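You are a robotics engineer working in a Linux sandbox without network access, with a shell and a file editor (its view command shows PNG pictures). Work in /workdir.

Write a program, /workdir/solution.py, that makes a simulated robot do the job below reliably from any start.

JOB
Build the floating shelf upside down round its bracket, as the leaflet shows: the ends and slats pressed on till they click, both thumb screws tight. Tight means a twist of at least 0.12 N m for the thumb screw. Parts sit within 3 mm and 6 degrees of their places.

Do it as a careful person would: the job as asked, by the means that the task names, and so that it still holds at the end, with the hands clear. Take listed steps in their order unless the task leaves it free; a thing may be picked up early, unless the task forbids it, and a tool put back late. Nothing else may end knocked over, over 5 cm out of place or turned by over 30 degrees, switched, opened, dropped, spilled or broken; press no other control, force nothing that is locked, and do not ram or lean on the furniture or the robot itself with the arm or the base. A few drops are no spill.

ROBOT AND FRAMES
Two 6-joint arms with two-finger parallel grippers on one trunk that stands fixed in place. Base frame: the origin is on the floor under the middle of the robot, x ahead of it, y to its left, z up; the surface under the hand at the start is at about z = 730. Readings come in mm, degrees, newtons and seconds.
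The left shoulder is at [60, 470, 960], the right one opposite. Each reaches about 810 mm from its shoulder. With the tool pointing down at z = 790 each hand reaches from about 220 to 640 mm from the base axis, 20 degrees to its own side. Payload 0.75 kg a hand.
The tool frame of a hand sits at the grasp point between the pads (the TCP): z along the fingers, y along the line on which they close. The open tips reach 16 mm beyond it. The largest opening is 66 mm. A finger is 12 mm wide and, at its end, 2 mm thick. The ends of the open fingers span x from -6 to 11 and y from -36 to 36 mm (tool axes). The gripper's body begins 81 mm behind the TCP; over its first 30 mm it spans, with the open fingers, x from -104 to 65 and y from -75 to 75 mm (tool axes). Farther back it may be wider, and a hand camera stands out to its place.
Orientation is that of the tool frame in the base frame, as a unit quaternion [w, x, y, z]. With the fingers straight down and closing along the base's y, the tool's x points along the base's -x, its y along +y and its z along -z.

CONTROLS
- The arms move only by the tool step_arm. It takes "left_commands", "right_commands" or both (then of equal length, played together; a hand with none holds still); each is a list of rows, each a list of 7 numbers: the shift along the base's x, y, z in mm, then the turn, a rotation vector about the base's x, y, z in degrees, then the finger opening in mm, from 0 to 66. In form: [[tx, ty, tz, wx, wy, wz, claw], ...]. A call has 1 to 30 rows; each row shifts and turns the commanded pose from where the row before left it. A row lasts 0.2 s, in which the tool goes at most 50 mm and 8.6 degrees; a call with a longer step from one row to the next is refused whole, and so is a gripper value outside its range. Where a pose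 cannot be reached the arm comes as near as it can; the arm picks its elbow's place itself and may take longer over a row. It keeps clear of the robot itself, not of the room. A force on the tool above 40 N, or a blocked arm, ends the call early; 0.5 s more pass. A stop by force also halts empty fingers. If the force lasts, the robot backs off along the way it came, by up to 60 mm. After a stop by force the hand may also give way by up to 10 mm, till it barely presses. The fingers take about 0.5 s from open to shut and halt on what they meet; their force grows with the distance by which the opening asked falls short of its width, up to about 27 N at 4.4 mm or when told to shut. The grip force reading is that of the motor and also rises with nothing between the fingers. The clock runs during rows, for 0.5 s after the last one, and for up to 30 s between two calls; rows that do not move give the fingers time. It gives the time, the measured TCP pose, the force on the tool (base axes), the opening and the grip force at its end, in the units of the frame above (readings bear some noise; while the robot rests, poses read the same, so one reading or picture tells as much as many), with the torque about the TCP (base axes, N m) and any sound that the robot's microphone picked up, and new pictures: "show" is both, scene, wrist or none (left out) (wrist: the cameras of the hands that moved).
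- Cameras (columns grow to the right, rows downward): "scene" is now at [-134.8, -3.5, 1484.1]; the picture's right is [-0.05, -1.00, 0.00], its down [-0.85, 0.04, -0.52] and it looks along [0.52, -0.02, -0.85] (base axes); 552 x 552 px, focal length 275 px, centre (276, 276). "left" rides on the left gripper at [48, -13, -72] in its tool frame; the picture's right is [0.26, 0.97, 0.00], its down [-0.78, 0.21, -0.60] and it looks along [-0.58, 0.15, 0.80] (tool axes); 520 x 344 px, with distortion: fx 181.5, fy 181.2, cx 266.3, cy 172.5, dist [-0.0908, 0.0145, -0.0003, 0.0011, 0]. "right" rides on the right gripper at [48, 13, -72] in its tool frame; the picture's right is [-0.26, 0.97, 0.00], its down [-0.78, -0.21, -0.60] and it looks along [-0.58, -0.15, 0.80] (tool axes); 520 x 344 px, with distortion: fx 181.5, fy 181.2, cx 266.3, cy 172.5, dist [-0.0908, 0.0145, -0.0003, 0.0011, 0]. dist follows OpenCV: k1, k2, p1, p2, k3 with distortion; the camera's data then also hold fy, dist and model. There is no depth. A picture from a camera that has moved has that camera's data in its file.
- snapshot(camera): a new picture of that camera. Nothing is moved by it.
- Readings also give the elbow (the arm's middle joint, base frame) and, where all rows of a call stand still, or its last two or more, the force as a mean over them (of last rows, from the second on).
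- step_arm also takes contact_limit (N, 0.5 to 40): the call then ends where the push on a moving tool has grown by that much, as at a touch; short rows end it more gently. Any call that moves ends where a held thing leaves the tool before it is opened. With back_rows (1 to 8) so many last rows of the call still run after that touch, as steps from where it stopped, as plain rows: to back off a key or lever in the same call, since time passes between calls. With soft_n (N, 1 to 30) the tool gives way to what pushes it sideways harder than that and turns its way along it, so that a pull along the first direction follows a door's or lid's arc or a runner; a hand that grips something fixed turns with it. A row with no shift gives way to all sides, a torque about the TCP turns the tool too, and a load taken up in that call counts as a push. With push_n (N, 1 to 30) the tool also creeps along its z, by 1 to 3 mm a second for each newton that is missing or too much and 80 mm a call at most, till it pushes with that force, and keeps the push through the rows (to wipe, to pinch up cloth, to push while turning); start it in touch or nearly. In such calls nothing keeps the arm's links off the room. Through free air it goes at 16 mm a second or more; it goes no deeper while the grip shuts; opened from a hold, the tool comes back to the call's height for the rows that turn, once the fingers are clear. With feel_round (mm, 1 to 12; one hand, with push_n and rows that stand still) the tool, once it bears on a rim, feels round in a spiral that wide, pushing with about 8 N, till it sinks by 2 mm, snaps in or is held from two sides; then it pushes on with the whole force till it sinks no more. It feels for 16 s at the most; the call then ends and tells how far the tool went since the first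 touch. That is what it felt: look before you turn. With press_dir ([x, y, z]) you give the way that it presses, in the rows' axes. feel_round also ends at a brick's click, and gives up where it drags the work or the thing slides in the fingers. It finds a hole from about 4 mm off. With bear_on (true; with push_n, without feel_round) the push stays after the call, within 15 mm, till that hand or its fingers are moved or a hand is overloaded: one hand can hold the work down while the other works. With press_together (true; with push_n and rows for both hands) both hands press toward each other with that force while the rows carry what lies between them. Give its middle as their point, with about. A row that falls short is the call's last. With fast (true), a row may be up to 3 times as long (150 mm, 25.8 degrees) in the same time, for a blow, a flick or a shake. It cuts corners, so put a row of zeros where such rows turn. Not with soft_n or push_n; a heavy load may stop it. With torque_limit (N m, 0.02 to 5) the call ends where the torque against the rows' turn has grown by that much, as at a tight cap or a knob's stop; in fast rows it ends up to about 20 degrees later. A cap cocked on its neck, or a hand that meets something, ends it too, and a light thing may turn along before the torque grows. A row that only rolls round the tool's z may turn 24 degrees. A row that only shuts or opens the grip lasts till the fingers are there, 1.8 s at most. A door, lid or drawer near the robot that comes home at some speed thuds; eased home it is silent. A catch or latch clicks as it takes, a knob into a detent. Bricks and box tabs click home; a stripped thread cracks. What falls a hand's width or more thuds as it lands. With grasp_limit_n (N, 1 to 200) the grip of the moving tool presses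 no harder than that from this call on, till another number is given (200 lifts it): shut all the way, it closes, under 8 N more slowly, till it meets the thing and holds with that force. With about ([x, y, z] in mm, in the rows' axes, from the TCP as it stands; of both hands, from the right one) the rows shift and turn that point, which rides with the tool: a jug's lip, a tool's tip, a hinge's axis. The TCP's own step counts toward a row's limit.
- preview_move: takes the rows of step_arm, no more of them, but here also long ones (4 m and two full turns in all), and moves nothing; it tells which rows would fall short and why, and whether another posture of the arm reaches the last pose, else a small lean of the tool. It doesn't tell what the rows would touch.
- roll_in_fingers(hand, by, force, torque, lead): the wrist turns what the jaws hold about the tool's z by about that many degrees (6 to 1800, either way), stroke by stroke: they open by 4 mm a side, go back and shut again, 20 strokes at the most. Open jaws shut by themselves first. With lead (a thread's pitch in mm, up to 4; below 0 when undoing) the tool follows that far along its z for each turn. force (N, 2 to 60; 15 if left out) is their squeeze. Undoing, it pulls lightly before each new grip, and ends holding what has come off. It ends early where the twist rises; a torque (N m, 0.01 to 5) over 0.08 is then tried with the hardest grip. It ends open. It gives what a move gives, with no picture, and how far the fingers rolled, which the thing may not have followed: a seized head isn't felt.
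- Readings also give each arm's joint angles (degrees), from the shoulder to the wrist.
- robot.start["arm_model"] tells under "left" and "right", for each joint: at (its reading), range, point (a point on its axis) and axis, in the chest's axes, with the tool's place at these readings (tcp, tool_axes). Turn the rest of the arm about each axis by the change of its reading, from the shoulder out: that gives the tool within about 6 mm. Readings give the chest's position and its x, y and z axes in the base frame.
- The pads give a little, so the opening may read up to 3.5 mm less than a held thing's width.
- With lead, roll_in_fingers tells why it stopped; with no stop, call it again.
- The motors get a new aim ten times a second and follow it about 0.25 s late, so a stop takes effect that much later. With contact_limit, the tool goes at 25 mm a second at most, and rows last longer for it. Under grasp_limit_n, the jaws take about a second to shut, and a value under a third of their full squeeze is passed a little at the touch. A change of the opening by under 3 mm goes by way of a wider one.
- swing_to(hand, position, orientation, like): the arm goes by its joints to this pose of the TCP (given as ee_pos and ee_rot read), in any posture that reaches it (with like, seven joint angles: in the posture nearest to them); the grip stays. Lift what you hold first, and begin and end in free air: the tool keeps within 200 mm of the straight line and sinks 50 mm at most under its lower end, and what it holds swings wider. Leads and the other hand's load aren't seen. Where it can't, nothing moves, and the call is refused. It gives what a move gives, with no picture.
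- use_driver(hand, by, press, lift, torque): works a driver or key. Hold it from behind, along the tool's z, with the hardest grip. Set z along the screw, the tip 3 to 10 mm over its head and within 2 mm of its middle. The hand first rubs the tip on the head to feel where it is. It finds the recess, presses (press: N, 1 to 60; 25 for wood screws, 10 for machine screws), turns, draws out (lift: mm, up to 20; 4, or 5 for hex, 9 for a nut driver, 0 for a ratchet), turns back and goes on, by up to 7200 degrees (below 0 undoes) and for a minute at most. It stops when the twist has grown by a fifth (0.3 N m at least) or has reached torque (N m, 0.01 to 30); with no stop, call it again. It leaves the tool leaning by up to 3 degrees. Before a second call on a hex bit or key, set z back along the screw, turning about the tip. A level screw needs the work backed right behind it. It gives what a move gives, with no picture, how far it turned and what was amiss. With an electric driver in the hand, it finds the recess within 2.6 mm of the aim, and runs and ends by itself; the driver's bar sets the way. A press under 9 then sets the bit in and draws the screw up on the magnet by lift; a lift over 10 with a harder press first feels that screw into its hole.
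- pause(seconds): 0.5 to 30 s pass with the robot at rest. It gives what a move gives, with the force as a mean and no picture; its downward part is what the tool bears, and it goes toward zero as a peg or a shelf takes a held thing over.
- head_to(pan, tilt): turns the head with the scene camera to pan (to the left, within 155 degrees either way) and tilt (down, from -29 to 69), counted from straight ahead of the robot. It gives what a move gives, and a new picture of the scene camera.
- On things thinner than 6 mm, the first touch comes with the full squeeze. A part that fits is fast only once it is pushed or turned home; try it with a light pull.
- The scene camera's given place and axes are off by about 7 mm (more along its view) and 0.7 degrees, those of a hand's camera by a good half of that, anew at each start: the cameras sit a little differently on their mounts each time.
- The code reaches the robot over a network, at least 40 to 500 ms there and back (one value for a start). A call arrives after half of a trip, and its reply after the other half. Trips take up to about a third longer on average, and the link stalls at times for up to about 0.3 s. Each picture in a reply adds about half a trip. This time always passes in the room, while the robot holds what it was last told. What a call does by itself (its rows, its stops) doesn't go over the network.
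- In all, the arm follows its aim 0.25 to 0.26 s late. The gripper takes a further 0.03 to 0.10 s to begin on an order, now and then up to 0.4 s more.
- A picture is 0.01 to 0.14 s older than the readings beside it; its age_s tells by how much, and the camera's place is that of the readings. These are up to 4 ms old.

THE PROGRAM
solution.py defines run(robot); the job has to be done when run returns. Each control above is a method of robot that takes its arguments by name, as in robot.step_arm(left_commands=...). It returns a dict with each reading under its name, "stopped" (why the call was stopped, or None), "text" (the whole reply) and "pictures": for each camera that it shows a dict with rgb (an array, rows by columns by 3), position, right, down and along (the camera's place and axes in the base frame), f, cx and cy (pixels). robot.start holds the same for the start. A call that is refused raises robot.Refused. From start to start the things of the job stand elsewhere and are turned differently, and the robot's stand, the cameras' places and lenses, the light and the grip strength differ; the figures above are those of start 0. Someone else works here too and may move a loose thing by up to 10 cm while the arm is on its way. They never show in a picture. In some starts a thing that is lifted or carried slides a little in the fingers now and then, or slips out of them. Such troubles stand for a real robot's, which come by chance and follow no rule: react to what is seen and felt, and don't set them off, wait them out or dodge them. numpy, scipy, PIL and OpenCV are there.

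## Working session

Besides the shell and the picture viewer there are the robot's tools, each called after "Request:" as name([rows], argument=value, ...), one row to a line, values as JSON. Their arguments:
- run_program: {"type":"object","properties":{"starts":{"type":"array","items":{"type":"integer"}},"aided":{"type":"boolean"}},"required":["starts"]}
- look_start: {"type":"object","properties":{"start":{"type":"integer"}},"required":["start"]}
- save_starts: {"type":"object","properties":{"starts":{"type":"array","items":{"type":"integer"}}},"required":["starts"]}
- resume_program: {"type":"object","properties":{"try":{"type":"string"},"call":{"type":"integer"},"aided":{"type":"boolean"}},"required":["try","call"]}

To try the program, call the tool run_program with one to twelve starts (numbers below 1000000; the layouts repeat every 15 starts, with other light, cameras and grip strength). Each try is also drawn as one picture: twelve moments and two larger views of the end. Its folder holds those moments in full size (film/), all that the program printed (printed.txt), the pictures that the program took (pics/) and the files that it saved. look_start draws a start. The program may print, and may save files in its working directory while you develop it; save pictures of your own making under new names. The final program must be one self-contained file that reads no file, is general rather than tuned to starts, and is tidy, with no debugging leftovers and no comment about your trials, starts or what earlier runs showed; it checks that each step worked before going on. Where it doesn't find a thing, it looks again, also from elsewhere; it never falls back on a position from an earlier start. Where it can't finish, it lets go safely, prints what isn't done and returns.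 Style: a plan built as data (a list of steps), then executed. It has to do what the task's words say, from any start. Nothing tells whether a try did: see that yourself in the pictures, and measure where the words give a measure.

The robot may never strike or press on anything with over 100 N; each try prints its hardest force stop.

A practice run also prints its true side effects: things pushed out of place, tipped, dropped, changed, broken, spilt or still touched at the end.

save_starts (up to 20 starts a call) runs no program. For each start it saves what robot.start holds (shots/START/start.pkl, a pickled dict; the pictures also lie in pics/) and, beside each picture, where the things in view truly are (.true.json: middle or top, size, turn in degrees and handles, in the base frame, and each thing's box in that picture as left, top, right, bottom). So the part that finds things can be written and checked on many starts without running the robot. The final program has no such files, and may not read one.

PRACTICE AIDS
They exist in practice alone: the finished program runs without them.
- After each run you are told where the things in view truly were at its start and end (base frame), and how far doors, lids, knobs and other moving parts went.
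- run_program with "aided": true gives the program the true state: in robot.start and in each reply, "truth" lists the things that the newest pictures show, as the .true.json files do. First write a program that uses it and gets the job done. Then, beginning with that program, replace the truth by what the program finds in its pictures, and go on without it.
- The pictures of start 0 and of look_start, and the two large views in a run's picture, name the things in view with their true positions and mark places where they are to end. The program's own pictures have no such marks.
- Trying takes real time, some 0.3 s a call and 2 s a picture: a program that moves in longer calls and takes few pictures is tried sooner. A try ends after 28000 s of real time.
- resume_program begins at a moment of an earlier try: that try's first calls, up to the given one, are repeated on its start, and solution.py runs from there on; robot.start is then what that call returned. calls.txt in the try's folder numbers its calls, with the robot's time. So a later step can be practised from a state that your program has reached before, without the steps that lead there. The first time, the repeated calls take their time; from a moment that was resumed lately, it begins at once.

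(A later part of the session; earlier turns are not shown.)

```bash
cd /workdir; cat src/h_planning.py
```

```text
# ---------------------------------------------------------------- grasps, reach and room

LEAFLET_X = 262.0
TRUNK = Shape([(-300, 183, -900, 900, 762, 832)] + [(-100, 175, y - 100, y + 100, 832, 1000) for y in (-470, 470)])


def finger_points():
    """Points on a finger's skin, in the finger's own axes."""
    points = []
    for back in (0, 2, 4, 7, 10, 14, 19, 25, 32, 40, 49, 59):
        for share in np.linspace(0, 1, 4 + back // 10):
            x = -1.5 - 0.36 * back + share * (10 + 0.56 * back)
            outer = 2 + (0.22 + 0.22 * share) * back
            points += [(x, 16.3 - back, out) for out in np.linspace(0.08 * back, outer, 2 + back // 14)]
    return np.array(points)


def box_points(box, spacing):
    ticks = [np.linspace(low, high, int((high - low) / spacing) + 2) for low, high in zip(box[::2], box[1::2])]
    points = np.array(list(itertools.product(*ticks)))
    return points[(np.isclose(points, box[::2]) | np.isclose(points, box[1::2])).any(1)]


FINGER_POINTS = finger_points()
HAND_BOXES = [(-104, 62, -25, 25, -136, -100), (-20, 18, -75, 75, -115, -73), (18, 66, -30, 30, -100, -62)]
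HAND_POINTS = np.concatenate([box_points(box, 14) for box in HAND_BOXES])
HAND_SHAPE = Shape([(-104, 65, -75, 75, -125, -81), (30, 68, -34, 34, -81, -62)])
HAND_ZONE = Shape([np.add(box, (-12, 12) * 3) for box in (*HAND_BOXES, (-20, 20, -35, 35, -75, 16))])
IN_THE_AIR = np.array([pose(matrix, (380, 0, 950)) for matrix in Rotation.random(2500, random_state=0).as_matrix()])
STAND_OFF, CAMERA = 130.0, (48, 0, -72)
BRUSHING, FINGER_TIPS = 20.0, shift(-3.5, 0, -16.3)


def hand_points(opening):
    return np.concatenate([carry(finger_pose(side, opening), FINGER_POINTS) for side in (-1, 1)] + [HAND_POINTS])


OPEN_HAND = hand_points(FULL_OPENING)


class Grasp:
    """A pose of the tool in a part's axes, the width that it holds, and how unwelcome it is.

    The part may droop in it, it must be met within some distance, and it may be too unsteady for seating.
    """

    def __init__(self, place, width, cost, droop=0.0, within=2.0, steady=True):
        self.pose, self.width, self.cost = place, width, cost
        self.droop, self.within, self.steady = droop, within, steady


def grasps(closing, width, spots, approach, angles, **traits):
    """Grasps at some spots (x, y, z, cost), coming from a fan of directions round the closing axis."""
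    result = []
    for (*spot, cost), angle, side in itertools.product(spots, angles, (1, -1)):
        along = rotation_of(closing * angle) @ approach
        axes = np.stack([np.cross(closing * side, along), closing * side, along], 1)
        result.append(Grasp(pose(axes, spot) @ inverse(PINCH), width, cost + (angle / 30) ** 2, **traits))
    return result


def flat_grasps(shape, closing, width, spots, angles):
    """Grasps at some spots (x, z, cost) of a part that lies on either side."""
    result = []
    for side in (1, -1):
        sunk = [(x, side * (deep - shape.high[1]), z, cost + deep / 4) for x, z, cost in spots for deep in (8, 10)]
        result += grasps(closing, width, sunk, -side * Y, angles)
    return result


def slat_grasps(spots, approach, steady=True):
    """Grasps across a slat, which leave little room between the open fingers."""
    return grasps(Y, 55, spots, approach, fan(10, 18), droop=0.3, within=1.2, steady=steady)


def knob_grasps(closing):
    """Grasps of a screw's knob. Those cost more in which the knob hides the shank from the hand's camera."""
    result = grasps(closing, 22.4, [(0, 0, 27.5, 0), (0, 0, 30, 1), (0, 0, 24.5, 2)], -Z, fan(15, 28, 38, 48))
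    for grasp in result:
        aside = np.degrees(np.arccos(unit(carry(grasp.pose, CAMERA))[2]))
        grasp.cost += np.interp(aside, (24, 33), (2.5, 0))
    return result


def fan(*angles):
    return [0, *(side * angle for angle in angles for side in (-1, 1))]


FAN, FLAT_FAN = fan(10, 18, 25, 30, 35), fan(12, 24, 34)
GRASPS = {
    RIB: grasps(Y, 12, [(x, 0, z, z > 25) for x in (-19, 19) for z in (22, 28)], -Z, FAN)
    + grasps(Y, 12, [(x, 0, 24, 3) for x in (-36, 36)], -Z, FAN)
    + flat_grasps(RIB, Z, 37, [(x, 18.5, abs(x) / 40) for x in (-26, -14, 14, 26)], FLAT_FAN)
    + flat_grasps(RIB, X, 41.5, [(x, z, 1) for x in (-27.25, 27.25) for z in (32, 35)], FLAT_FAN),
    END: grasps(Y, 14, [(x, 0, z, z > 20) for x in (-22, 22) for z in (18, 24)], -Z, FAN)
    + grasps(Y, 14, [(x, 0, 20, 3) for x in (-42, 42)], -Z, FAN)
    + flat_grasps(END, Z, 32, [(x, 16, 0) for x in (-14, 14)], FLAT_FAN),
    SPAR: grasps(Y, 12, [(x, 0, z, abs(x) / 30 + (z > 20)) for x in (-85, -30, 30, 85) for z in (18, 24)], -Z, FAN)
    + flat_grasps(SPAR, Z, 32, [(x, 16, abs(x) / 40) for x in (-85, -30, 30, 85)], FLAT_FAN)
    + flat_grasps(SPAR, X, 46.8, [(x, z, 3) for x in (-30, 30) for z in (3, 7)], FLAT_FAN),
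    BRACKET: grasps(X, 4, [(-48, y, 17, abs(y) / 15) for y in (-20, 20)], -Z, FAN, droop=0.6),
    SLAT: slat_grasps([(x, 0, 8.5, abs(x) / 20) for x in (-30, 0, 30)], -Z)
    + slat_grasps([(x, 0, 7.5, abs(x) / 10) for x in (-90, -60, 60, 90)], -Z, steady=False)
    + slat_grasps([(x, 0, -2, abs(x) / 30) for x in (-60, -30, 0, 30, 60)], Z)
    + flat_grasps(SLAT, Z, 6, [(x, 3, 0) for x in (-60, 60)], FLAT_FAN),
    SCREW: [grasp for closing in ring(0, 0, 0, 1, 24)[:12]
            for grasp in knob_grasps(closing) + grasps(closing, 5, [(0, 0, 9, 0)], Z, fan(18, 33, 48, 68, 90))],
    PANEL: grasps(X, 8, [(56, y, 36, abs(y) / 100) for y in range(-150, 151, 50)], -Z, FAN)
    + grasps(Y, 47.3, [(x, y, z, 2) for x in (-36, 0) for y in (-30, 30) for z in (12.5, 13.8)], -Z, FAN),
}
GRASPS[DRILLED] = GRASPS[SLAT]


def alike(shape, place):
    """The poses in which a shape looks the same as in this one."""
    return [place @ turn(Z, angle) for angle in range(0, 360, {SCREW: 30, BRACKET: 360}.get(shape, 180))]


def strain(arm, tool):
    """How near a pose, or each of a stack, is to the limits of an arm: infinite beyond them."""
    joints = arm.joints_for(tool)
    cost = (np.maximum(75 - joints[..., 2], 0) / 22) ** 2 + (np.maximum(40 - joints[..., 4], 0) / 15) ** 2
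    return np.where(((joints > EASY_LOW) & (joints < EASY_HIGH)).all(-1), cost, np.inf)


def room(bench, points, *apart):
    """How far some points stay from the table, the robot, the leaflet and the things on the bench."""
    result = min(points[:, 2].min() - TABLE_Z, TRUNK.clearance(carry(inverse(bench.trunk), points)).min())
    if bench.board.found:
        result = min(result, LEAFLET_X - carry(inverse(bench.board.pose), points)[:, 0].max())
    points = points[points[:, 2] < TABLE_Z + 130]
    for body in bench.bodies if len(points) else ():
        if body not in apart and not isinstance(getattr(body, "on", None), Arm):
            result = min(result, clearance(body, points).min())
    return result


def off_trunk(bench, tool):
    """How far a hand that comes down to a pose stays from the robot, which takes its fingers to be open."""
    points = carry(inverse(bench.trunk) @ tool, OPEN_HAND)
    return min(TRUNK.clearance(points + height * (Z - 0.1 * X)).min() for height in (0, 30, 65))


def opening_for(bench, tool, width, body, *apart):
    """The opening that leaves the most room between the fingers, a body and all else, and that room."""
    choices = []
    for opening in np.unique(np.minimum(width + np.array([5, 8, 11, 15]), FULL_OPENING)):
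        points = carry(tool, hand_points(opening))
        own = clearance(body, points).min()
        choices.append((opening, min(room(bench, points, *apart), own) if own > 0.3 else -9))
    return max(choices, key=lambda choice: np.ceil(2 * choice[1]) + choice[0] / 100)


class Stop:
    """A pose at which a part is to be taken or left, and what each grasp costs each arm there."""

    def __init__(self, bench, part, place, seat=False, lift=0.0):
        self.bench, self.part, self.place, self.lift, self.rooms = bench, part, place, lift, {}
        self.apart = [part]
        self.tools = place @ np.array([grasp.pose for grasp in GRASPS[part.shape]])
        self.costs = np.array([strain(arm, self.tools) * (1 if seat else 0.5) for arm in bench.arms])
        self.costs += [BRUSHING * (seat and not grasp.steady) for grasp in GRASPS[part.shape]]
        self.costs[:, tilt(self.tools) < 127] = np.inf
        for leg in bench.failed_legs:
            if leg.start.part.shape is part.shape:
                unlike = norm((self.tools - place @ leg.grasp.pose)[:, :3, :3].reshape(-1, 9))
                self.costs[bench.arms.index(leg.arm)] += 0.5 * np.exp(-(unlike / 0.4) ** 2)

    def extra(self, _, index):
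        """What a grasp costs besides, for lack of room. As a last resort a finger may brush something."""
        if index not in self.rooms:
            width = GRASPS[self.part.shape][index].width
            tool = moved(self.tools[index], Z * self.lift)
            body = Body(self.part.shape, [Link(moved(self.place, Z * self.lift))])
            clear = off_trunk(self.bench, tool)
            shut = room(self.bench, carry(tool, hand_points(width)), *self.apart)
            free = min(clear, shut, opening_for(self.bench, tool, width, body, *self.apart)[1]) if clear > 0.3 else -9
            self.rooms[index] = np.inf if free < -2.5 else 2 / free if free > 0.3 else BRUSHING + 4 * (0.3 - free)
        return self.rooms[index]


def hands_apart(still, width, moving, opening):
    """How far a hand that comes to a pose along its fingers stays from one that holds still."""
    points = np.concatenate([carry(inverse(still) @ moving @ shift(z=-back), hand_points(opening)) for back in (0, 25)])
    fingers = min(FINGER.clearance(carry(inverse(finger_pose(side, width)), points)).min() for side in (-1, 1))
    return min(fingers, HAND_SHAPE.clearance(points).min() - 18)


class Passing:
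    """Stands for a stop at which one hand takes a part that it then passes to the other, turned over."""

    def __init__(self, stop):
        self.stop, self.bench, self.part, self.place, self.ways = stop, stop.bench, stop.part, stop.place, {}
        self.givers = [list(itertools.islice(ranked(stop, side), 12)) for side in (1, 0)]
        least = [givers[0][0] + 4 if givers else np.inf for givers in self.givers]
        self.costs = np.outer(least, np.ones(len(stop.tools)))

    def extra(self, side, index):
        if (side, index) not in self.ways:
            taker, taken, best = self.bench.arms[side], GRASPS[self.part.shape][index], (np.inf,)
            for cost, given in self.givers[side]:
                cost -= self.givers[side][0][0]
                if cost < best[0] and given.pose[:3, 2] @ taken.pose[:3, 2] < 0.1:
                    apart = min(hands_apart(still.pose, still.width, moving.pose, moving.width + 16)
                                for still, moving in ((given, taken), (taken, given)))
                    if apart > 4 and cost + 12 / apart < best[0]:
                        awkward, place = meeting_place((taker.other, given), (taker, taken))
                        best = min(best, (cost + 12 / apart + awkward, given, place), key=lambda way: way[0])
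            self.ways[side, index] = best
        return self.ways[side, index][0]


def meeting_place(*holds):
    """The cost and the pose of a part in the air where both arms hold it most easily, each from its side."""
    middle = np.mean([(grasp.pose @ PINCH)[:3, 3] for _, grasp in holds], 0)
    places, costs = IN_THE_AIR @ shift(*-middle), 0
    for arm, grasp in holds:
        tools = places @ grasp.pose
        costs = costs + 0.5 * strain(arm, tools) + 0.1 * strain(arm, tools @ shift(z=-STAND_OFF))
        costs = costs + 2 * (1 + tools[:, 1, 2] * SIDES[arm.hand]) + (abs(arm.joints_for(tools)[:, 3]) / 120) ** 4
    best = np.nan_to_num(costs, nan=np.inf, posinf=np.inf).argmin()
    return np.nan_to_num(costs[best], nan=np.inf, posinf=np.inf), places[best]


def ranked(stop, side):
    """The grasps that an arm can use at a stop, each with its cost, roughly the best first."""
    choices = GRASPS[stop.part.shape]
    costs = stop.costs[side] + [grasp.cost for grasp in choices]
    usable = [k for k in np.argsort(costs)[:np.isfinite(costs).sum()] if np.isfinite(stop.extra(side, k))]
    return sorted(((costs[k] + stop.extra(side, k), choices[k]) for k in usable), key=lambda choice: choice[0])


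Leg = collections.namedtuple("Leg", "cost arm grasp start goal", defaults=(None,) * 4)


def cheapest(legs):
    return min(legs, key=lambda leg: leg.cost, default=Leg(np.inf))


def best_leg(start, goal, limit=np.inf):
    """The best arm and grasp with which to carry a part from one stop to another."""
    choices = GRASPS[start.part.shape]
    costs, best = start.costs + goal.costs + [grasp.cost for grasp in choices], Leg(np.inf)
    for side, index in zip(*np.unravel_index(np.argsort(costs, None), costs.shape)):
        cost = costs[side, index]
        if cost >= min(best.cost, limit):
            break
        for stop in (start, goal):
            cost += stop.extra(side, index) if cost < min(best.cost, limit) else 0
        if cost < min(best.cost, limit):
            best = Leg(cost, start.bench.arms[side], choices[index], start, goal)
    return best


Hole = collections.namedtuple("Hole", "base place depth")


def holes(bench):
    """The holes of the block and the bushes of the seated slat in which no screw stands."""
    slats = [part for part in bench.parts if part.shape is DRILLED and part.fast]
    every = [Hole(bench.panel, slat.link.value @ shift(x, 0, 6), THREAD_START) for slat in slats for x in ARMS]
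    every += [Hole(bench.block, shift(*at), BLOCK_DEPTH) for at in BLOCK_HOLES]
    screws = [part for part in bench.parts if part.shape is SCREW and not isinstance(part.on, Arm)]
    return [hole for hole in every if all(norm((standing_in(hole) - part.pose)[:2, 3]) > 18 for part in screws)]


def standing_in(hole):
    return hole.base.pose @ hole.place @ shift(z=-hole.depth)


def hole_near(bench, point):
    return next((hole for hole in holes(bench) if norm(standing_in(hole)[:2, 3] - point[:2]) < 10), None)


def resting_places(bench, part):
    """Upright poses in which a part may be left: a screw in a hole, and the bracket on its rail."""
    board = bench.board.pose
    if part.shape is SCREW:
        return np.array([place for hole in holes(bench) for place in alike(SCREW, standing_in(hole))]).reshape(-1, 4, 4)
    if part.shape is BRACKET:
        return board @ np.array([shift(x, y) for x in (-104, -98) for y in range(-45, 46, 9)])
    headings = np.array([turn(Z, angle) for angle in range(0, 360, 15)])
    places = np.array([shift(x, y) for x in range(-160, 161, 16) for y in range(-384, 385, 16)])[:, None] @ headings
    reach = abs(places[..., :2, :2] @ part.shape.corners[:, :2].T + places[..., :2, 3:]).max(-1)
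    return board @ places[(reach < (172, 397)).all(-1)]


def free_spots(bench, part, keep_out):
    """Poses in which a part may be left with room round it, each with a cost for being tight."""
    places, upright = resting_places(bench, part), part.shape not in (SCREW, BRACKET)
    places = places[bench.random.permutation(len(places))[:8000]]
    foot = (*np.c_[part.shape.low, part.shape.high][:2].ravel(), 4, 16)
    rim = box_points(foot, 14) if upright else part.shape.points[::3]
    points = places[:, None, :3, 3] + rim @ places[:, :3, :3].transpose(0, 2, 1)
    obstacles = [other for other in (bench.loose() if part.shape is SCREW else bench.parts) if other is not part]
    obstacles += keep_out + [Body(Shape(RAILS), bench.board.chain), bench.block] * upright
    free = np.full(len(places), 60.0)
    for body in obstacles:
        free = np.minimum(free, clearance(body, points.reshape(-1, 3)).reshape(-1, len(rim)).min(1))
    return [(25 / left, place) for left, place in zip(free, places) if left > (7 if upright else 1.5)]


def best_detour(start, keep_out, onward=()):
    """The best leg to a free spot. Its cost includes that of going on from there to one of some stops."""
    bench, part, options = start.bench, start.part, []
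    own = np.array([grasp.cost for grasp in GRASPS[part.shape]])
    for cost, place in free_spots(bench, part, keep_out)[:1200]:
        stop, cost = Stop(bench, part, place), cost + norm(place[:3, 3] - start.place[:3, 3]) / 300
        later = min(((stop.costs + goal.costs + own).min() for goal in onward), default=0)
        options.append((cost + later + (start.costs + stop.costs + own).min(), cost, stop))
    best = Leg(np.inf)
    for tried, (least, cost, stop) in enumerate(sorted(options, key=lambda option: option[0])):
        if least >= best.cost - 0.5 or (tried > 50 and best.arm) or tried > 400:
            break
        leg = best_leg(start, stop, best.cost - cost)
        if leg.arm:
            cost += leg.cost
            cost += cheapest(best_leg(stop, goal, best.cost - cost) for goal in onward).cost if onward else 0
            best = cheapest([best, leg._replace(cost=cost)])
    return best


def travel(bench, arm, target, within=4.0):
    """Takes an arm through free air to a pose, in the lowest arc that clears everything."""
    goal = arm.joints_for(target)
    if np.isnan(goal).any():
        raise Trouble(f"the {arm.hand} arm does not reach")
    points = hand_points(max(arm.width, arm.opening))[::3]
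    if arm.held:
        points = np.r_[points, carry(arm.held.link.value, arm.held.shape.points[::4])]
    least = min(room(bench, carry(arm.pose, points)) - 2, room(bench, carry(target, points)) - 2, 18)
    shares = np.linspace(0, 1, 61)[:, None]
    for rise in (0, 3, 6, 10, 15, 22):
        along = ((shares - 0.12) / 0.76).clip(0, 1) if rise else shares
        arc = np.minimum(np.minimum(shares, 1 - shares) / 0.12, 1)
        path = arm.joints + (goal - arm.joints) * along - arc * (0, rise, 0, 0, -rise, 0)
        tools = [arm.true_pose(joints) for joints in path]
        if room(bench, np.concatenate([carry(tool, points) for tool in tools[2:-2:2]])) > least:
            break
    steps = np.array([gap(a, b) for a, b in zip(tools, tools[1:])])
    way = np.r_[0, np.cumsum(np.maximum(norm(steps[:, :3]) / (30 if arm.held else 42), norm(steps[:, 3:]) / 8))]
    count = int(way[-1] + 2)
    ticks = np.interp(np.arange(1, count + 1), [0, 1, count - 1, count], [0, 0.5, count - 1.5, count - 1])
    rows = np.array([np.interp(ticks * way[-1] / (count - 1), way, column) for column in path.T]).T
    arm.follow(list(rows), rest=1)
    arm.go(target, within)


def park(bench, arm):
    place = shift(270, 500 * SIDES[arm.hand], 960) @ DOWN
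    if arm.miss(place) > 60:
        travel(bench, arm, place, 30)
```

```bash
cd /workdir; cat src/m_plan.py; cat dev/hooks.py
```

```text
# ---------------------------------------------------------------- the plan

PANEL_X, TRIES = 16.0, 8
PRESSES = {END: [((0, 0, 32), 0)]}
PRESSES.update({shape: [((x, 0, 6), rub) for rub in (0, 3, 5) for x in (150, -150)] for shape in SLATS})


def reach_cost(bench, place):
    """How hard the work is for the arms with the panel in a pose."""
    total, bush_costs = 0, []
    for step in PLAN:
        if step.act is fit:
            part = next(part for part in bench.kit if part.name == step.name)
            costs = np.array([Stop(bench, part, place @ seat, True).costs for seat in alike(part.shape, step.seat)])
            costs += [grasp.cost for grasp in GRASPS[part.shape]]
            if step.how is seat_slat:
                costs += Stop(bench, part, part.pose).costs
            total += min(costs.min(), 40)
            bush_costs += [costs.min((0, 2)).sum()] * (part.shape is SCREW)
    return total + min(bush_costs) + winding_cost(bench, place) + min(winding_cost(bench, place @ shift(12)), 6)


def winding_cost(bench, place):
    """The strain of holding the tool straight over each thumb screw, with the panel in a pose."""
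    tools = [np.array(alike(SCREW, place @ bush @ shift(z=20) @ DOWN)) for bush in BUSHES.values()]
    return sum(min(strain(arm, each).min() for arm in bench.arms) for each in tools)


def lane_to(bench, target, part):
    """What must be free of a part for the panel to slide to a pose, and for the hands to work there."""
    margin = {END: 16, SCREW: 16, RIB: 4, SPAR: 4}.get(part.shape, 1)
    return [Body(PANEL.surround(margin), [Link(between(bench.panel.pose, target, share))]) for share in (0.1, 0.5, 1)]


def panel_target(bench):
    """Where on the board the panel is best reached, with the fewest things in its way."""
    options = [bench.board.pose @ shift(PANEL_X, y) for y in range(-30, 61, 5)]
    costs = [reach_cost(bench, place) + 1.5 * sum(in_zone(part, lane_to(bench, place, part)) for part in bench.loose())
             for place in options]
    say('targets', np.round(costs, 1))
    return options[np.argmin(costs)]


def perched(bench):
    """The thumb screws that hang on the edge of their block, from where they may fall and roll out of reach."""
    necks = {part: carry(inverse(bench.block.pose) @ part.pose, [18 * Z]) for part in bench.loose("thumb screw")}
    return [part for part, neck in necks.items()
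            if tilt(part.pose) < 30 and BLOCK.clearance(neck)[0] < 9 and norm((neck - BLOCK_HOLES)[:, :2]).min() > 6]


def secure_screw(bench, _):
    if not (leg := way_out(bench, perched(bench)[0], [])):
        raise Trouble("there is no other place for the thumb screw")
    move(bench, leg)


def screws_are_safe(bench, step):
    return bench.tries[step.what] > 1 or not perched(bench)


def panel_is_sure(bench, _):
    return not (bench.knocked and bench.panel.found)


def panel_is_near(bench, step):
    if bench.target is None:
        return False
    begun, miss = bool(bench.seated), gap(bench.target, bench.panel.pose)
    covered = any(part.shape in SLATS for part in bench.seated)
    near = norm(miss[:2]) < 9 + 9 * begun and abs(miss[5]) < 4 + 4 * begun
    if covered or (begun and bench.tries[step.what] > 2):
        return True
    return near and winding_cost(bench, bench.panel.pose) < np.inf


def bring_panel(bench, _):
    """Clears the panel's way and slides it. What could not be cleared is pushed along, and sought anew."""
    if bench.target is None:
        bench.target = panel_target(bench)
    lanes = {part: lane_to(bench, bench.target, part) for part in bench.loose()}
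    for part, lane in lanes.items():
        clear(bench, lane, [part])
    drag(bench, bench.target)
    for part, lane in lanes.items():
        if in_zone(part, lane):
            part.lose()


def lies_in(bench, part, seat):
    """Whether a part lies in a seat, or a slat or the bracket near enough to be slid there."""
    if part.shape is BRACKET:
        misses = carry(inverse(bench.panel.pose @ seat) @ part.pose, TIPS) - TIPS
        return ((misses > (MOUTH + 3, -8, -8)) & (misses < 8)).all()
    misses = carry(part.pose, part.shape.corners) - carry(seat_for(bench, part, seat), part.shape.corners)
    slack = 7 if part.shape in SLATS else 2.5
    return not part.misfit and norm(misses[:, :2]).max() < slack and abs(misses[:, 2]).max() < slack + 1


def settle(bench, part, seat):
    """Takes a part to be in a seat. One that has yet to click or to be lined up stays as it was seen."""
    unsure = part.shape in (*PRESSES, BRACKET) and not part.fast
    part.put(part.pose if unsure else seat_for(bench, part, seat), bench.panel)
    part.seat = seat


def fit(bench, step):
    """Brings a part to its seat and seats it, unless it lies there already. What has clicked stays."""
    part = next((part for part in bench.loose(step.name) if lies_in(bench, part, step.seat)), None)
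    if part is None:
        job = Seating(bench, *fetch(bench, step.name, step.seat, step.lift))
        part = job.part
        try:
            step.how(job)
        finally:
            if job.clicked and part.shape in PRESSES:
                part.fast = True
                settle(bench, part, step.seat)
                if job.arm.held:
                    let_go(bench, job.arm, bench.panel)
    settle(bench, part, step.seat)


def press_home(bench, step):
    """Presses on a part till it clicks, or is found to have clicked before."""
    part = bench.part_in(step.seat)
    clicked = any(press(bench, part, *way) for way in PRESSES[part.shape])
    part.fast = clicked or bench.clicks > len(bench.clicked)
    if not part.fast:
        locate(bench, part, (6, 1.5, 3, 2))
        part.seat, part.misfit = None, True
        raise Trouble(f"the {part.name} did not click")
    settle(bench, part, step.seat)


def line_up(bench, _):
    bench.bracket.fast = lined_up(bench)
    if not bench.bracket.fast:
        slide_again(bench)


def needs_no_lining_up(bench, step):
    return bench.bracket.fast or bench.tries[step.what] > 3 or bench.drilled.on is bench.panel


def push_bracket(bench, _):
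    """Under its slat the bracket is hardly seen, so one that may have been pushed out is pushed back."""
    for y in ARMS:
        push_flush(bench, y)
    bench.bracket.fast = True


def needs_no_push(bench, step):
    return bench.bracket.fast or bench.tries[step.what] > 1


def is_fitted(bench, step):
    return bench.part_in(step.seat) is not None


def is_fast(bench, step):
    return is_fitted(bench, step) and bench.part_in(step.seat).fast


Step = collections.namedtuple("Step", "what act done name seat how lift", defaults=(None, None, None, 0.0))
ACROSS = turn(Z, 90)
END_SEATS = {"right": shift(-4, DOWELS[0], 10), "left": shift(-4, DOWELS[1], 10)}
SLAT_SEATS = {"plain slat": shift(24, 0, 42) @ ACROSS, "drilled slat": shift(-32, 0, 42) @ ACROSS}
BRACKET_SEAT = shift(-9, 0, 10.3)
BUSHES = {"right": shift(-32, ARMS[0], 48), "left": shift(-32, ARMS[1], 48)}
PLAN = [
    Step("find the board and the panel", lambda bench, _: get_bearings(bench), lambda bench, _: bench.block.found),
    Step("make sure of the panel's place", lambda bench, _: confirm_panel(bench), panel_is_sure),
    Step("find the parts", lambda bench, _: find_missing(bench), lambda bench, _: not bench.missing()),
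    Step("stand the thumb screws safely", secure_screw, screws_are_safe),
    Step("slide the panel within reach of both hands", bring_panel, panel_is_near),
    *[Step(f"set the {side} rib in its groove", fit, is_fitted, "rib", shift(-4, y, 5), seat_rib)
      for side, y in zip(("right", "middle", "left"), GROOVES)],
    Step("set the spar across the ribs", fit, is_fitted, "spar", shift(-4, 0, 10) @ ACROSS, seat_spar),
    *[step for side, seat in END_SEATS.items() for step in (
        Step(f"set the {side} end on its dowels", fit, is_fitted, "end", seat, seat_end),
        Step(f"press the {side} end till it clicks", press_home, is_fast, "end", seat))],
    Step("slide the bracket through the spar", fit, is_fitted, "bracket", BRACKET_SEAT, seat_bracket),
    Step("line the bracket up", line_up, needs_no_lining_up, "bracket", BRACKET_SEAT),
    *[step for name, seat in SLAT_SEATS.items() for step in (
        Step(f"set the {name} on its dowels", fit, is_fitted, name, seat, seat_slat, 7.0),
        Step(f"press the {name} till it clicks", press_home, is_fast, name, seat))],
    Step("push the bracket flush", push_bracket, needs_no_push),
    *[step for side, seat in BUSHES.items() for step in (
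        Step(f"put the {side} thumb screw in", fit, is_fitted, "thumb screw", seat, seat_screw, -THREAD_START),
        Step(f"tighten the {side} thumb screw", tighten, is_fast, "thumb screw", seat))],
]


def free_hand(bench, arm):
    """Gets a hand empty and clear after some trouble. A part that it still holds is put back."""
    part = arm.held
    arm.send([], rest=3)
    if part and not holds(arm, part.grasp.width):
        arm.held = None
        part.lose()
    if arm.held and part is not bench.panel and part.refuge is not None:
        refuge, part.refuge = part.refuge, None
        if arm.pose[2, 3] < BOARD_Z + 100:
            lift(bench, arm)
        put_down(bench, arm, refuge)
    elif arm.pose[2, 3] < BOARD_Z + 90 or arm.held:
        let_go(bench, arm)


def recover(bench):
    """Frees the hands. One that has come up to the other's part draws back first."""
    for arm in sorted(bench.arms, key=lambda arm: arm.held is not None):
        for _ in range(3):
            try:
                if not arm.held and norm((arm.pose - arm.other.pose)[:3, 3]) < 2 * STAND_OFF:
                    arm.grip(arm.width + 16)
                    arm.glide(arm.pose @ shift(z=-STAND_OFF / 2), 8)
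                    park(bench, arm)
                free_hand(bench, arm)
                arm.opening = FULL_OPENING
                park(bench, arm)
                arm.pin_command()
                break
            except Exception as trouble:
                print("While freeing a hand:", trouble)
                say('TROUBLE2', trouble, '' if isinstance(trouble, Trouble) else traceback.format_exc())


def next_step(bench):
    """The first step that is not done. If the work gets nowhere, the bench is surveyed afresh, once."""
    if max(bench.tries.values(), default=0) > 4 and bench.surveys == 1 and not bench.seated:
        say('AFRESH')
        bench.forget()
    for part in bench.unsteady():
        if part.absences > 1:
            say('ABSENT', part.name)
            part.lose()
            bench.knocked = True
    return next((step for step in PLAN if not step.done(bench, step)), None)


def run(robot):
    bench = Bench(robot)
    for _ in range(4 * len(PLAN)):
        step, tries, bench.leg = next_step(bench), bench.tries, None
        if step is None or tries[step.what] == TRIES:
            break
        say('STEP', step.what)
        try:
            step.act(bench, step)
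            tries[step.what] = 0 if step.done(bench, step) else tries[step.what] + 1
        except Exception as trouble:
            print(f"Could not {step.what}: {trouble}")
            say('TROUBLE', step.what, trouble, '' if isinstance(trouble, Trouble) else traceback.format_exc())
            tries[step.what] += 1
            bench.failed_legs += [bench.leg] if bench.leg else []
            bench.knocked |= bench.leg is not None or step.seat is not None
            recover(bench)
    for arm in bench.arms:
        try:
            park(bench, arm)
        except Trouble as trouble:
            print("While clearing the hands:", trouble)
    undone = [step.what for step in PLAN if not step.done(bench, step)]
    print("Not done: " + "; ".join(undone) if undone else "The shelf is built, and both thumb screws are tight.")
import pickle,os,time,traceback
np.set_printoptions(precision=2,suppress=True,linewidth=220)
START=int(os.getcwd().split('start')[-1]) if 'start' in os.getcwd() else 0
LOG=open('dev.txt','w',buffering=1) if 'start' in os.getcwd() else None
STATE={'t':0,'n':0,'calls':0}
def NOTE(*a): pass
def say(*a): print('[%d c%d]'%(STATE['t'],STATE['calls']),*[('%.2f'%x if isinstance(x,(float,np.floating)) else re.sub(r'(?<=\[) +|(?<= ) +| +(?=\])','',str(x))) for x in a],file=LOG)
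def _draw(view,s=1.5):
    im=cv2.resize(np.ascontiguousarray(view.rgb[...,::-1]),None,fx=s,fy=s,interpolation=cv2.INTER_CUBIC)
    for m in gather([view],None,2,4):
        hit=(m.strength*np.exp(-.5*(m.offsets/.9)**4)).max(1)
        for p,h in zip(m.pixels,hit): cv2.circle(im,tuple(np.int32(((p+.5)*s-.5)*16)),12,(0,255,0) if h>.3 else (255,0,255),-1,cv2.LINE_AA,4)
    return np.ascontiguousarray(im[::-1,::-1]) if view.rgb.shape[0]!=view.rgb.shape[1] else im
_look=Bench.look
def _hook_look(self,arm,sought=None,*a,**k):
    t=time.process_time(); before=arm.pose; old={p:p.link.value for p in self.bodies}; v=_look(self,arm,sought,*a,**k); t=time.process_time()-t
    STATE['n']+=1; n=STATE['n']; im=_draw(v); cv2.putText(im,'%d t%d %s'%(n,STATE['t'],arm.hand),(4,14),0,.5,(0,255,255),1); cv2.imwrite('v%03d.jpg'%n,im)
    txt=' '.join('%s:%.2f/%d%s'%(p.name,*agreement([v],p),str(gap(old[p],p.link.value).round(1))+_terr(p)) for p in dict.fromkeys([*(sought or {}),*([arm.held] if arm.held else [])]) if p in old)
    txt+=''.join(' ABS:%s%d'%(p.name[:4],p.absences) for p in self.unsteady() if p.absences)
    say('  look',n,arm.hand[0],'%.1fs'%t,gap(before,arm.pose).round(1),'P%.2f/%d B%.2f/%d'%(*agreement([v],self.panel),*agreement([v],self.board)),txt)
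    pickle.dump(dict(rgb=v.rgb,focal=v.focal,centre=v.centre,dist=v.dist,tool=arm.pose,mount=arm.mount.value,width=arm.width,hand=arm.hand,truth=STATE.get('truth'),old=[old.get(p) for p in self.parts],board=self.board.pose,block=self.block.pose,joints=arm.joints,errors=arm.errors,parts=[(p.name,p.pose,'arm' if isinstance(p.on,Arm) else p.on and p.on.name) for p in self.parts]),open('v%03d.pkl'%n,'wb'))
    return v
Bench.look=_hook_look
CL=[]; _call=Arm.call
def _hook_call(self,control,**o):
    q=self.joints; r=_call(self,control,**o); CL.append((self.hand,control,o,q,self.joints,self.aim,self.wound,self.held and self.held.name,r['stopped'],r.get(self.hand+'_force'))); len(CL)%200 or pickle.dump(CL,open('cl.pkl','wb')); STATE['t']=r['t']; STATE['calls']+=1
    extra=[l for l in r['text'].split('\n') if not any(l.startswith(k) for k in ('t:','left_','right_','left j','right j','chest','head pan','truth'))]
    extra=[l for l in extra if not l.startswith('stops so far')]
    if extra or r['stopped']: say('  >>',control,' | '.join(extra)[:300])
    return r
Arm.call=_hook_call
_view=Bench.view
class _Tap:
    def __init__(s,r): s.r=r
    def snapshot(s,**k): x=s.r.snapshot(**k); STATE['truth']=x.get('truth') or []; return x
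def _hook_view(self,arm):
    STATE['calls']+=1; r=self.robot; self.robot=_Tap(r)
    try: return _view(self,arm)
    finally: self.robot=r
def _terr(p):
    T=[x for x in STATE.get('truth',[]) if dict(slat='plain',end='end piece').get(p.name,p.name) in x['name'] and p.name not in('board','block')]
    if not T: return ''
    x=min(T,key=lambda x:norm(p.middle-x['centre'])); tilt=np.degrees(np.arccos(np.clip(p.pose[2,2],-1,1)))
    return ' E%s t%.1f/%d'%(str((p.middle-x['centre']).round(1)),tilt,x['tilt'])
Bench.view=_hook_view
def tru(arm,*keys):
    return ' '.join('%s(%d,%d,%d)y%dt%d'%(k[0],*x['centre'],x['yaw'],x['tilt']) for k in keys for x in arm.reply.get('truth') or [] if k in x['name'])

_run=run
def run(robot):
    t=time.process_time()
    try: _run(robot)
    except Exception: say('CRASH',traceback.format_exc())
    say('END cpu',time.process_time()-t)

# ---- practice only: starts 1000..1999 let parts fall on purpose
if 1000<=START<2000:
    _rng=np.random.default_rng(START); _take=take_hold; _follow=Arm.follow; DOOM={'n':0}
    def take_hold(arm,part,grasp,refuge):
        _take(arm,part,grasp,refuge)
        if part.name!='panel' and DOOM['n']<5 and _rng.random()<(0.45 if 'slat' in part.name or 'screw' in part.name or part.name in('bracket','spar') else 0.2): DOOM['t']=STATE['t']+_rng.uniform(1,13); DOOM['part']=part
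        else: DOOM['part']=None
    def _doomed_follow(self,path,rest=0,push=None,**o):
        if self.held and self.held is DOOM.get('part') and STATE['t']+0.2*len(path)+0.5>DOOM['t']:
            DOOM['part']=None
            if push is None and not np.isnan(path).any():
                k=int(np.clip((DOOM['t']-STATE['t'])/0.2,1,len(path))); _follow(self,path[:k]); DOOM['n']+=1
                say('DROP',self.held.name,self.held.middle)
                self.grip(min(self.width+12,66)); self.send([],rest=3); self.grip(0); self.start_afresh()
                raise Trouble('dropped on purpose')
        return _follow(self,path,rest,push,**o)
    Arm.follow=_doomed_follow

# ---- practice only: starts 2000..2999 turn a screw into its bush's thread before it is backed out
if 2000<=START<3000:
    _back=back_out
    def back_out(arm):
        tools=[tool_for(arm,arm.held.pose@turn(Z,-a)) for a in (3,6,9,9)]
        if all(strain(arm,t)<np.inf for t in tools): arm.through(tools,push=load(arm,-1*Z,arm.held.middle))
        say('TWISTED',tru(arm,'screw','panel')); _back(arm)

# ---- practice only: starts 3000..3999 leave the bracket short; 3500+ hide that from the look; 3750+ from the push too
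if 3000<=START<4000:
    _home=Threading.slides_home; DID={}
    def _short(self):
        ok=_home(self)
        if ok and not DID:
            DID['x']=1; x,lag=[(-6,0),(-2,5),(3,0),(-14,2)][START%4] if START<3500 else (-5.5,0)
            self.arm.glide(self.tool(x-MOUTH,lag=lag),1.5,rest=1); say('SHORT',x,lag,tru(self.arm,'bracket','panel'))
        return ok
    Threading.slides_home=_short
    if START>=3500:
        _lined=lined_up
        def lined_up(bench): _lined(bench); return True
    if 3500<=START<3750:
        _press=press
        def press(bench,part,*a):
            r=_press(bench,part,*a)
            if part.shape is DRILLED and r and 'y' not in DID: DID['y']=1; bench.bracket.fast=False
            return r

# ---- practice only: starts 4000..4499 lay a slat on its back; 4500..4999 pretend that some parts cannot be taken
if 4000<=START<5000:
    _fetch=fetch; DID={}
    def fetch(bench,name,seat,lift_by=0.0):
        if START<4500 and name==('plain slat','drilled slat')[START%2] and not DID:
            DID[1]=1; p=bench.loose(name)[0]; start=Passing(Stop(bench,p,p.pose)); legs=[]
            for x in (-128,-140):
                for y in (-20,20,60):
                    for h in (90,270):
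                        P=bench.board.pose@shift(x,y,6)@turn(Z,h)@HEADLONG
                        if room(bench,carry(P,p.shape.points)+4*Z,p)>1: legs.append(best_leg(start,Stop(bench,p,P)))
            leg=cheapest(legs); say('FLIP',leg.cost)
            if leg.arm: move(bench,leg); p.lose(); raise Trouble('flipped on purpose')
        return _fetch(bench,name,seat,lift_by)
    _route=best_route
    def best_route(bench,parts,goals):
        if START>=4500 and parts and parts[0].name in('thumb screw','spar','end') and DID.get(parts[0].name,0)<1: return Leg(np.inf)
        return _route(bench,parts,goals)
    _nudge=nudge
    def nudge(bench,part): DID[part.name]=1; _nudge(bench,part); say('NUDGED',tru(bench.left,part.name[:4]))
    if START>=4500:
        def make_room(bench,part): return False

# ---- practice only: starts 5000..5499 pretend that the panel cannot be slid till the bench is surveyed afresh
if 5000<=START<5500:
    _drag=drag
    def drag(bench,target):
        if bench.surveys<2: raise Trouble('pretended')
        _drag(bench,target)
```

```bash
cd /workdir; export OMP_NUM_THREADS=1 OPENBLAS_NUM_THREADS=1; cp solution.py /tmp/sol051.py; ls runs/051_start611/pics | sort -n | head -24 | tr '\n' ' '; cat runs/051_start611/pics/413_right.json; cat runs/051_start611/pics/000_right.json; grep -n "def carry" -A4 solution.py | head; sed -n 1,122p src/a_math.py | grep -n "^def \|^class " 
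```

```text
000_left.json 000_left.png 000_right.json 000_right.png 000_scene.json 000_scene.png 006_scene.json 006_scene.png 011_left.json 011_left.png 013_left.json 013_left.png 015_left.json 015_left.png 016_left.json 016_left.png 019_left.json 019_left.png 021_left.json 021_left.png 028_right.json 028_right.png 030_right.json 030_right.png {"position": [342.1, -46.9, 873.2], "right": [0.9601, -0.2678, -0.0804], "down": [-0.1949, -0.8473, 0.494], "along": [-0.2004, -0.4586, -0.8657], "f": 181.5, "cx": 266.3, "cy": 172.5, "fy": 181.2, "dist": [-0.0908, 0.0145, -0.0003, 0.0011, 0], "model": "radial", "age_s": 0.101}{"position": [300.4, -53.9, 1077.5], "right": [0.2529, 0.9674, -0.0142], "down": [0.781, -0.1955, 0.593], "along": [0.5709, -0.161, -0.805], "f": 181.5, "cx": 266.3, "cy": 172.5, "fy": 181.2, "dist": [-0.0908, 0.0145, -0.0003, 0.0011, 0], "model": "radial", "age_s": 0.105}62:def carry(a, points):
63-    return np.asarray(points, float) @ a[:3, :3].T + a[:3, 3]
64-
65-
66-def twist(step):
23:def pose(rotation=None, place=(0, 0, 0)):
31:def poses(rotations, places):
38:def shift(x=0.0, y=0.0, z=0.0):
42:def rotation_of(vector):
50:def vector_of(matrix):
54:def turn(axis, angle):
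58:def inverse(a):
62:def carry(a, points):
66:def twist(step):
70:def gap(a, b):
76:def moved(a, step):
81:def norm(v):
85:def unit(v):
89:def heading(a):
93:def tilt(a):
98:def between(a, b, share):
103:def squared(matrix):
109:class Link:
116:def end_of(chain):
```

```bash
cd /workdir; cat src/i2_looking.py
```

```text
# ---------------------------------------------------------------- where to look from

STATIONS = [*itertools.product((-170, 160), (-300, -90, 140, 340), [20]),
            *((-10, y, 20) for y in range(-390, 420, 200))]


def look_from(bench, arm, point, dislike, distance=200.0, slope=50.0, ahead=48.0):
    """Takes a hand to where its camera sees a point, and tells whether the arm reaches any such place.

    Dislike gives a cost for each level direction of view. The line of sight falls at about that slope,
    and lies that many degrees ahead of the fingers. It is longer than that distance only if it must be.
    """
    azimuths, slopes, longer = np.array(list(itertools.product(range(0, 360, 15), range(40, 100, 10), (0, 50)))).T
    tools = np.array([turn(Z, a) @ turn(Y, s + ahead - 90) @ DOWN for a, s in zip(azimuths, slopes)])
    sights = arm.mount.value[:3, 3] + np.outer(distance + longer, rotation_of(-ahead * Y) @ Z)
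    tools[:, :3, 3] = point - np.einsum("nij,nj->ni", tools[:, :3, :3], sights)
    directions = np.c_[np.cos(np.radians(azimuths)), np.sin(np.radians(azimuths)), 0 * azimuths]
    costs = (0.3 * strain(arm, tools) + dislike(directions) + ((slopes - slope) / 25) ** 2 + longer / 8
             + np.nan_to_num(norm(arm.joints_for(tools) - arm.joints)) / 200)
    for k in np.argsort(costs)[:np.isfinite(costs).sum()]:
        points = carry(tools[k], OPEN_HAND)
        if room(bench, points) > 20 and points[:, 2].min() > BOARD_Z + 55:
            park(bench, arm.other)
            arm.opening = FULL_OPENING
            travel(bench, arm, tools[k], 15)
            return True
    return False


def not_along(direction):
    """Dislikes looking along a direction."""
    return lambda directions: 4 * (directions @ direction) ** 2


def toward(direction, used=()):
    """Likes looking in a direction, unless it is near one that was used before."""
    return lambda directions: sum(8 * np.exp(7 * (directions @ way - 1)) for way in used) - 3 * directions @ direction


def arm_near(bench, point):
    return bench.left if point[1] > 0 else bench.right


def find_board(bench):
    """Finds the board and the panel with the head's camera, which is turned elsewhere if it fails."""
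    board, panel = bench.board, bench.panel
    board.found = False
    for arm in bench.arms:
        park(bench, arm)
        arm.pin_command()
    if panel.found or bench.surveys:
        bench.left.call("head_to", pan=bench.random.uniform(-20, 20), tilt=bench.random.uniform(50, 65))
    picture = bench.robot.snapshot(camera="scene")["pictures"]["scene"]
    view = View(picture, [Link(camera_reading(picture))], [])
    chart = Chart([view], (150, 900, -800, 800), 4)
    anywhere = np.ones(chart.grid.shape[:2], bool)
    panel.put(chart.matches(PANEL, shift(z=BOARD_Z), range(0, 360, 2), anywhere, 1)[0][1])
    under = (abs(chart.grid - panel.pose[:2, 3]) < (150, 250)).all(-1)
    board.put(chart.matches(STOCKED, shift(z=BOARD_Z), range(-25, 26), under, 1)[0][1])
    view.bodies = [Body(STOCKED, board.chain), panel]
    Fit([view], None, {body.link: (4, 4, 0, 0, 0, 1) for body in (board, panel)}).seek().refine()
    say('scene', board.pose[:3, 3], heading(board.pose), panel.pose[:3, 3], agreement([view], panel))
    if agreement([view], panel)[0] < 0.5:
        raise Trouble("the head's camera does not show the panel")


def calibrate(bench, arm):
    """Has a hand find its camera's place, and then its own from three pictures of the panel."""
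    side, shots, board, panel = SIDES[arm.hand], [], bench.board, bench.panel
    for way, aside in ((-side * Y, 60), (unit(X - side * Y), 130), (X, 60)):
        point = carry(panel.pose, (-40, aside * side, 0)) + bench.random.uniform(-15, 15, 3)
        if look_from(bench, arm, point, toward(way), 250, 60, 30):
            if not shots:
                bench.calibrate_camera(arm)
            shots.append((arm.joints, arm.link, bench.view(arm)))
    before = board.link.value, panel.link.value
    for order in itertools.permutations(shots):
        arm.forget()
        board.link.value, panel.link.value = before
        for arm.joints, arm.link, view in order:
            arm.link.value = arm.true_pose(arm.joints)
            bench.look(arm, {board: board.level_spread(3, 0.7)}, view)
        arm.read(arm.reply)
        if min((agreement([view], panel)[0] for *_, view in shots), default=0) > 0.55:
            return
    raise Trouble(f"the {arm.hand} hand's pictures do not fit the panel")


def get_bearings(bench):
    """Finds the board and the panel, and how wrong each arm's readings are."""
    find_board(bench)
    for arm in bench.arms:
        calibrate(bench, arm)
    bench.block.put(bench.board.pose @ BLOCK_PLACE)
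    bench.surveys += 1


def overview(bench):
    """Pictures from above the whole board, never twice from the same places."""
    views, stations = [], carry(bench.board.pose, STATIONS + bench.random.uniform(-20, 20, np.shape(STATIONS)))
    for arm in sorted(bench.arms, key=lambda arm: abs(arm.pose[1, 3])):
        points = [point for point in stations if arm_near(bench, point) is arm]
        while points:
            point = points.pop(np.argmin(norm(points - arm.pose[:3, 3])))
            if look_from(bench, arm, point, not_along(Y), 260, 75, 15):
                views.append(bench.look(arm))
    say('board', bench.board.pose[:3, 3], agreement(views, bench.board))
    bench.refit(views, bench.board, bench.board.level_spread(10, 1.5), 0.01)
    say('board', bench.board.pose[:3, 3], agreement(views, bench.board))
    bench.block.put(bench.board.pose @ BLOCK_PLACE)
    Fit(views, [bench.block], {bench.block.link: bench.block.level_spread(3, 1)}).seek().refine()
    say('block', gap(bench.board.pose @ BLOCK_PLACE, bench.block.pose), agreement(views, bench.block))
    return views


def close_ups(bench, point, distance, arm=None):
    """Pictures of a point from three sides."""
    arm, views = arm or arm_near(bench, point), []
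    for way in ring(0, 0, 0, 1, 3) @ rotation_of(Z * bench.random.uniform(0, 120)):
        used = [unit((point - view.pose[:3, 3]) * (1, 1, 0)) for view in views]
        if look_from(bench, arm, point, toward(way, used), distance, 55, 27):
            views.append(bench.look(arm))
    return views


def locate(bench, part, spread):
    """Fits a part that is roughly known to pictures from three sides."""
    views = close_ups(bench, part.middle, 220)
    Fit(views, [part], {part.link: part.level_spread(*spread)}).seek().refine()
    say('located', part.name, gap(part.seat, part.link.value), agreement(views, part), tru(bench.left, part.name, 'panel'))


def confirm_panel(bench, arm=None):
    """Looks the panel over after a knock. A push along its length hardly shows, so such pushes are tried out."""
    panel, shape, bench.knocked = bench.panel, assembly(bench), False
    bench.bracket.fast &= bench.drilled.fast
    views = close_ups(bench, panel.middle, 260, arm)
    for view in views:
        view.bodies = [body for body in view.bodies if panel.link not in body.chain]
    trials = [Part(panel.name, shape, panel.pose @ shift(y=y)) for y in range(-120, 121, 20)]
    scores = [try_out(views, trial, (6, 2)) - norm((trial.pose - panel.pose)[:3, 3]) / 1500
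              for trial in trials if views]
    say('confirm', np.round(scores, 2))
    if max(scores, default=1) < 0.35:
        panel.lose()
        raise Trouble("the panel is not where it was")
    if scores:
        panel.put(trials[np.argmax(scores)].pose)


def find_screw(bench, views, knob):
    """Takes up a screw whose knob some close views show. While its lean is in doubt, more views are taken."""
    for distance in (140, 160, None):
        found = list(screw_guesses(bench, views, knob))
        score, guess = max(found, key=lambda guess: guess[0])
        rivals = [rival for rival, other in found if other.pose[:3, 2] @ guess.pose[:3, 2] < 0.94]
        say('screw', knob, [(round(float(score), 2), int(tilt(trial.pose)), trial.on and trial.on.name) for score, trial in found])
        if distance is None or not 0.38 < score < max([0.52, *rivals]) + 0.08:
            break
        knob = carry(guess.pose, KNOB)
        views = views + close_ups(bench, knob, distance)
    if score > max(enough(bench), 0.45):
        bench.missing("thumb screw")[0].put(guess.pose, guess.on)


def search(bench, views, area):
    """Takes up the missing parts that some views show, after a closer look where they leave a doubt."""
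    for name, point in find_parts(bench, views, area) if views else ():
        if bench.missing(name) and all(norm(part.middle - point) > 20 for part in bench.loose(name)):
            views = close_ups(bench, point, 180 if name == "thumb screw" else 230)
            if views and name == "thumb screw":
                for knob in knobs(bench, chart_of(bench, views, around(point, 110)))[:2]:
                    if bench.missing(name):
                        find_screw(bench, views, knob)
            elif views:
                find_parts(bench, views, around(point, 220))


def find_missing(bench):
    """Looks for each missing part round the place where it was last seen, and then all over the bench."""
    for part in bench.missing():
        if not part.found and part.seen_before:
            point = np.r_[part.middle[:2], BOARD_Z + 15]
            search(bench, close_ups(bench, point, 270), around(point, 260))
    if bench.missing():
        search(bench, overview(bench), surveyed_area(bench))
    bench.searches = bench.searches + 1 if bench.missing() else 0
    if bench.missing():
        raise Trouble("not found: " + ", ".join(part.name for part in bench.missing()))
```

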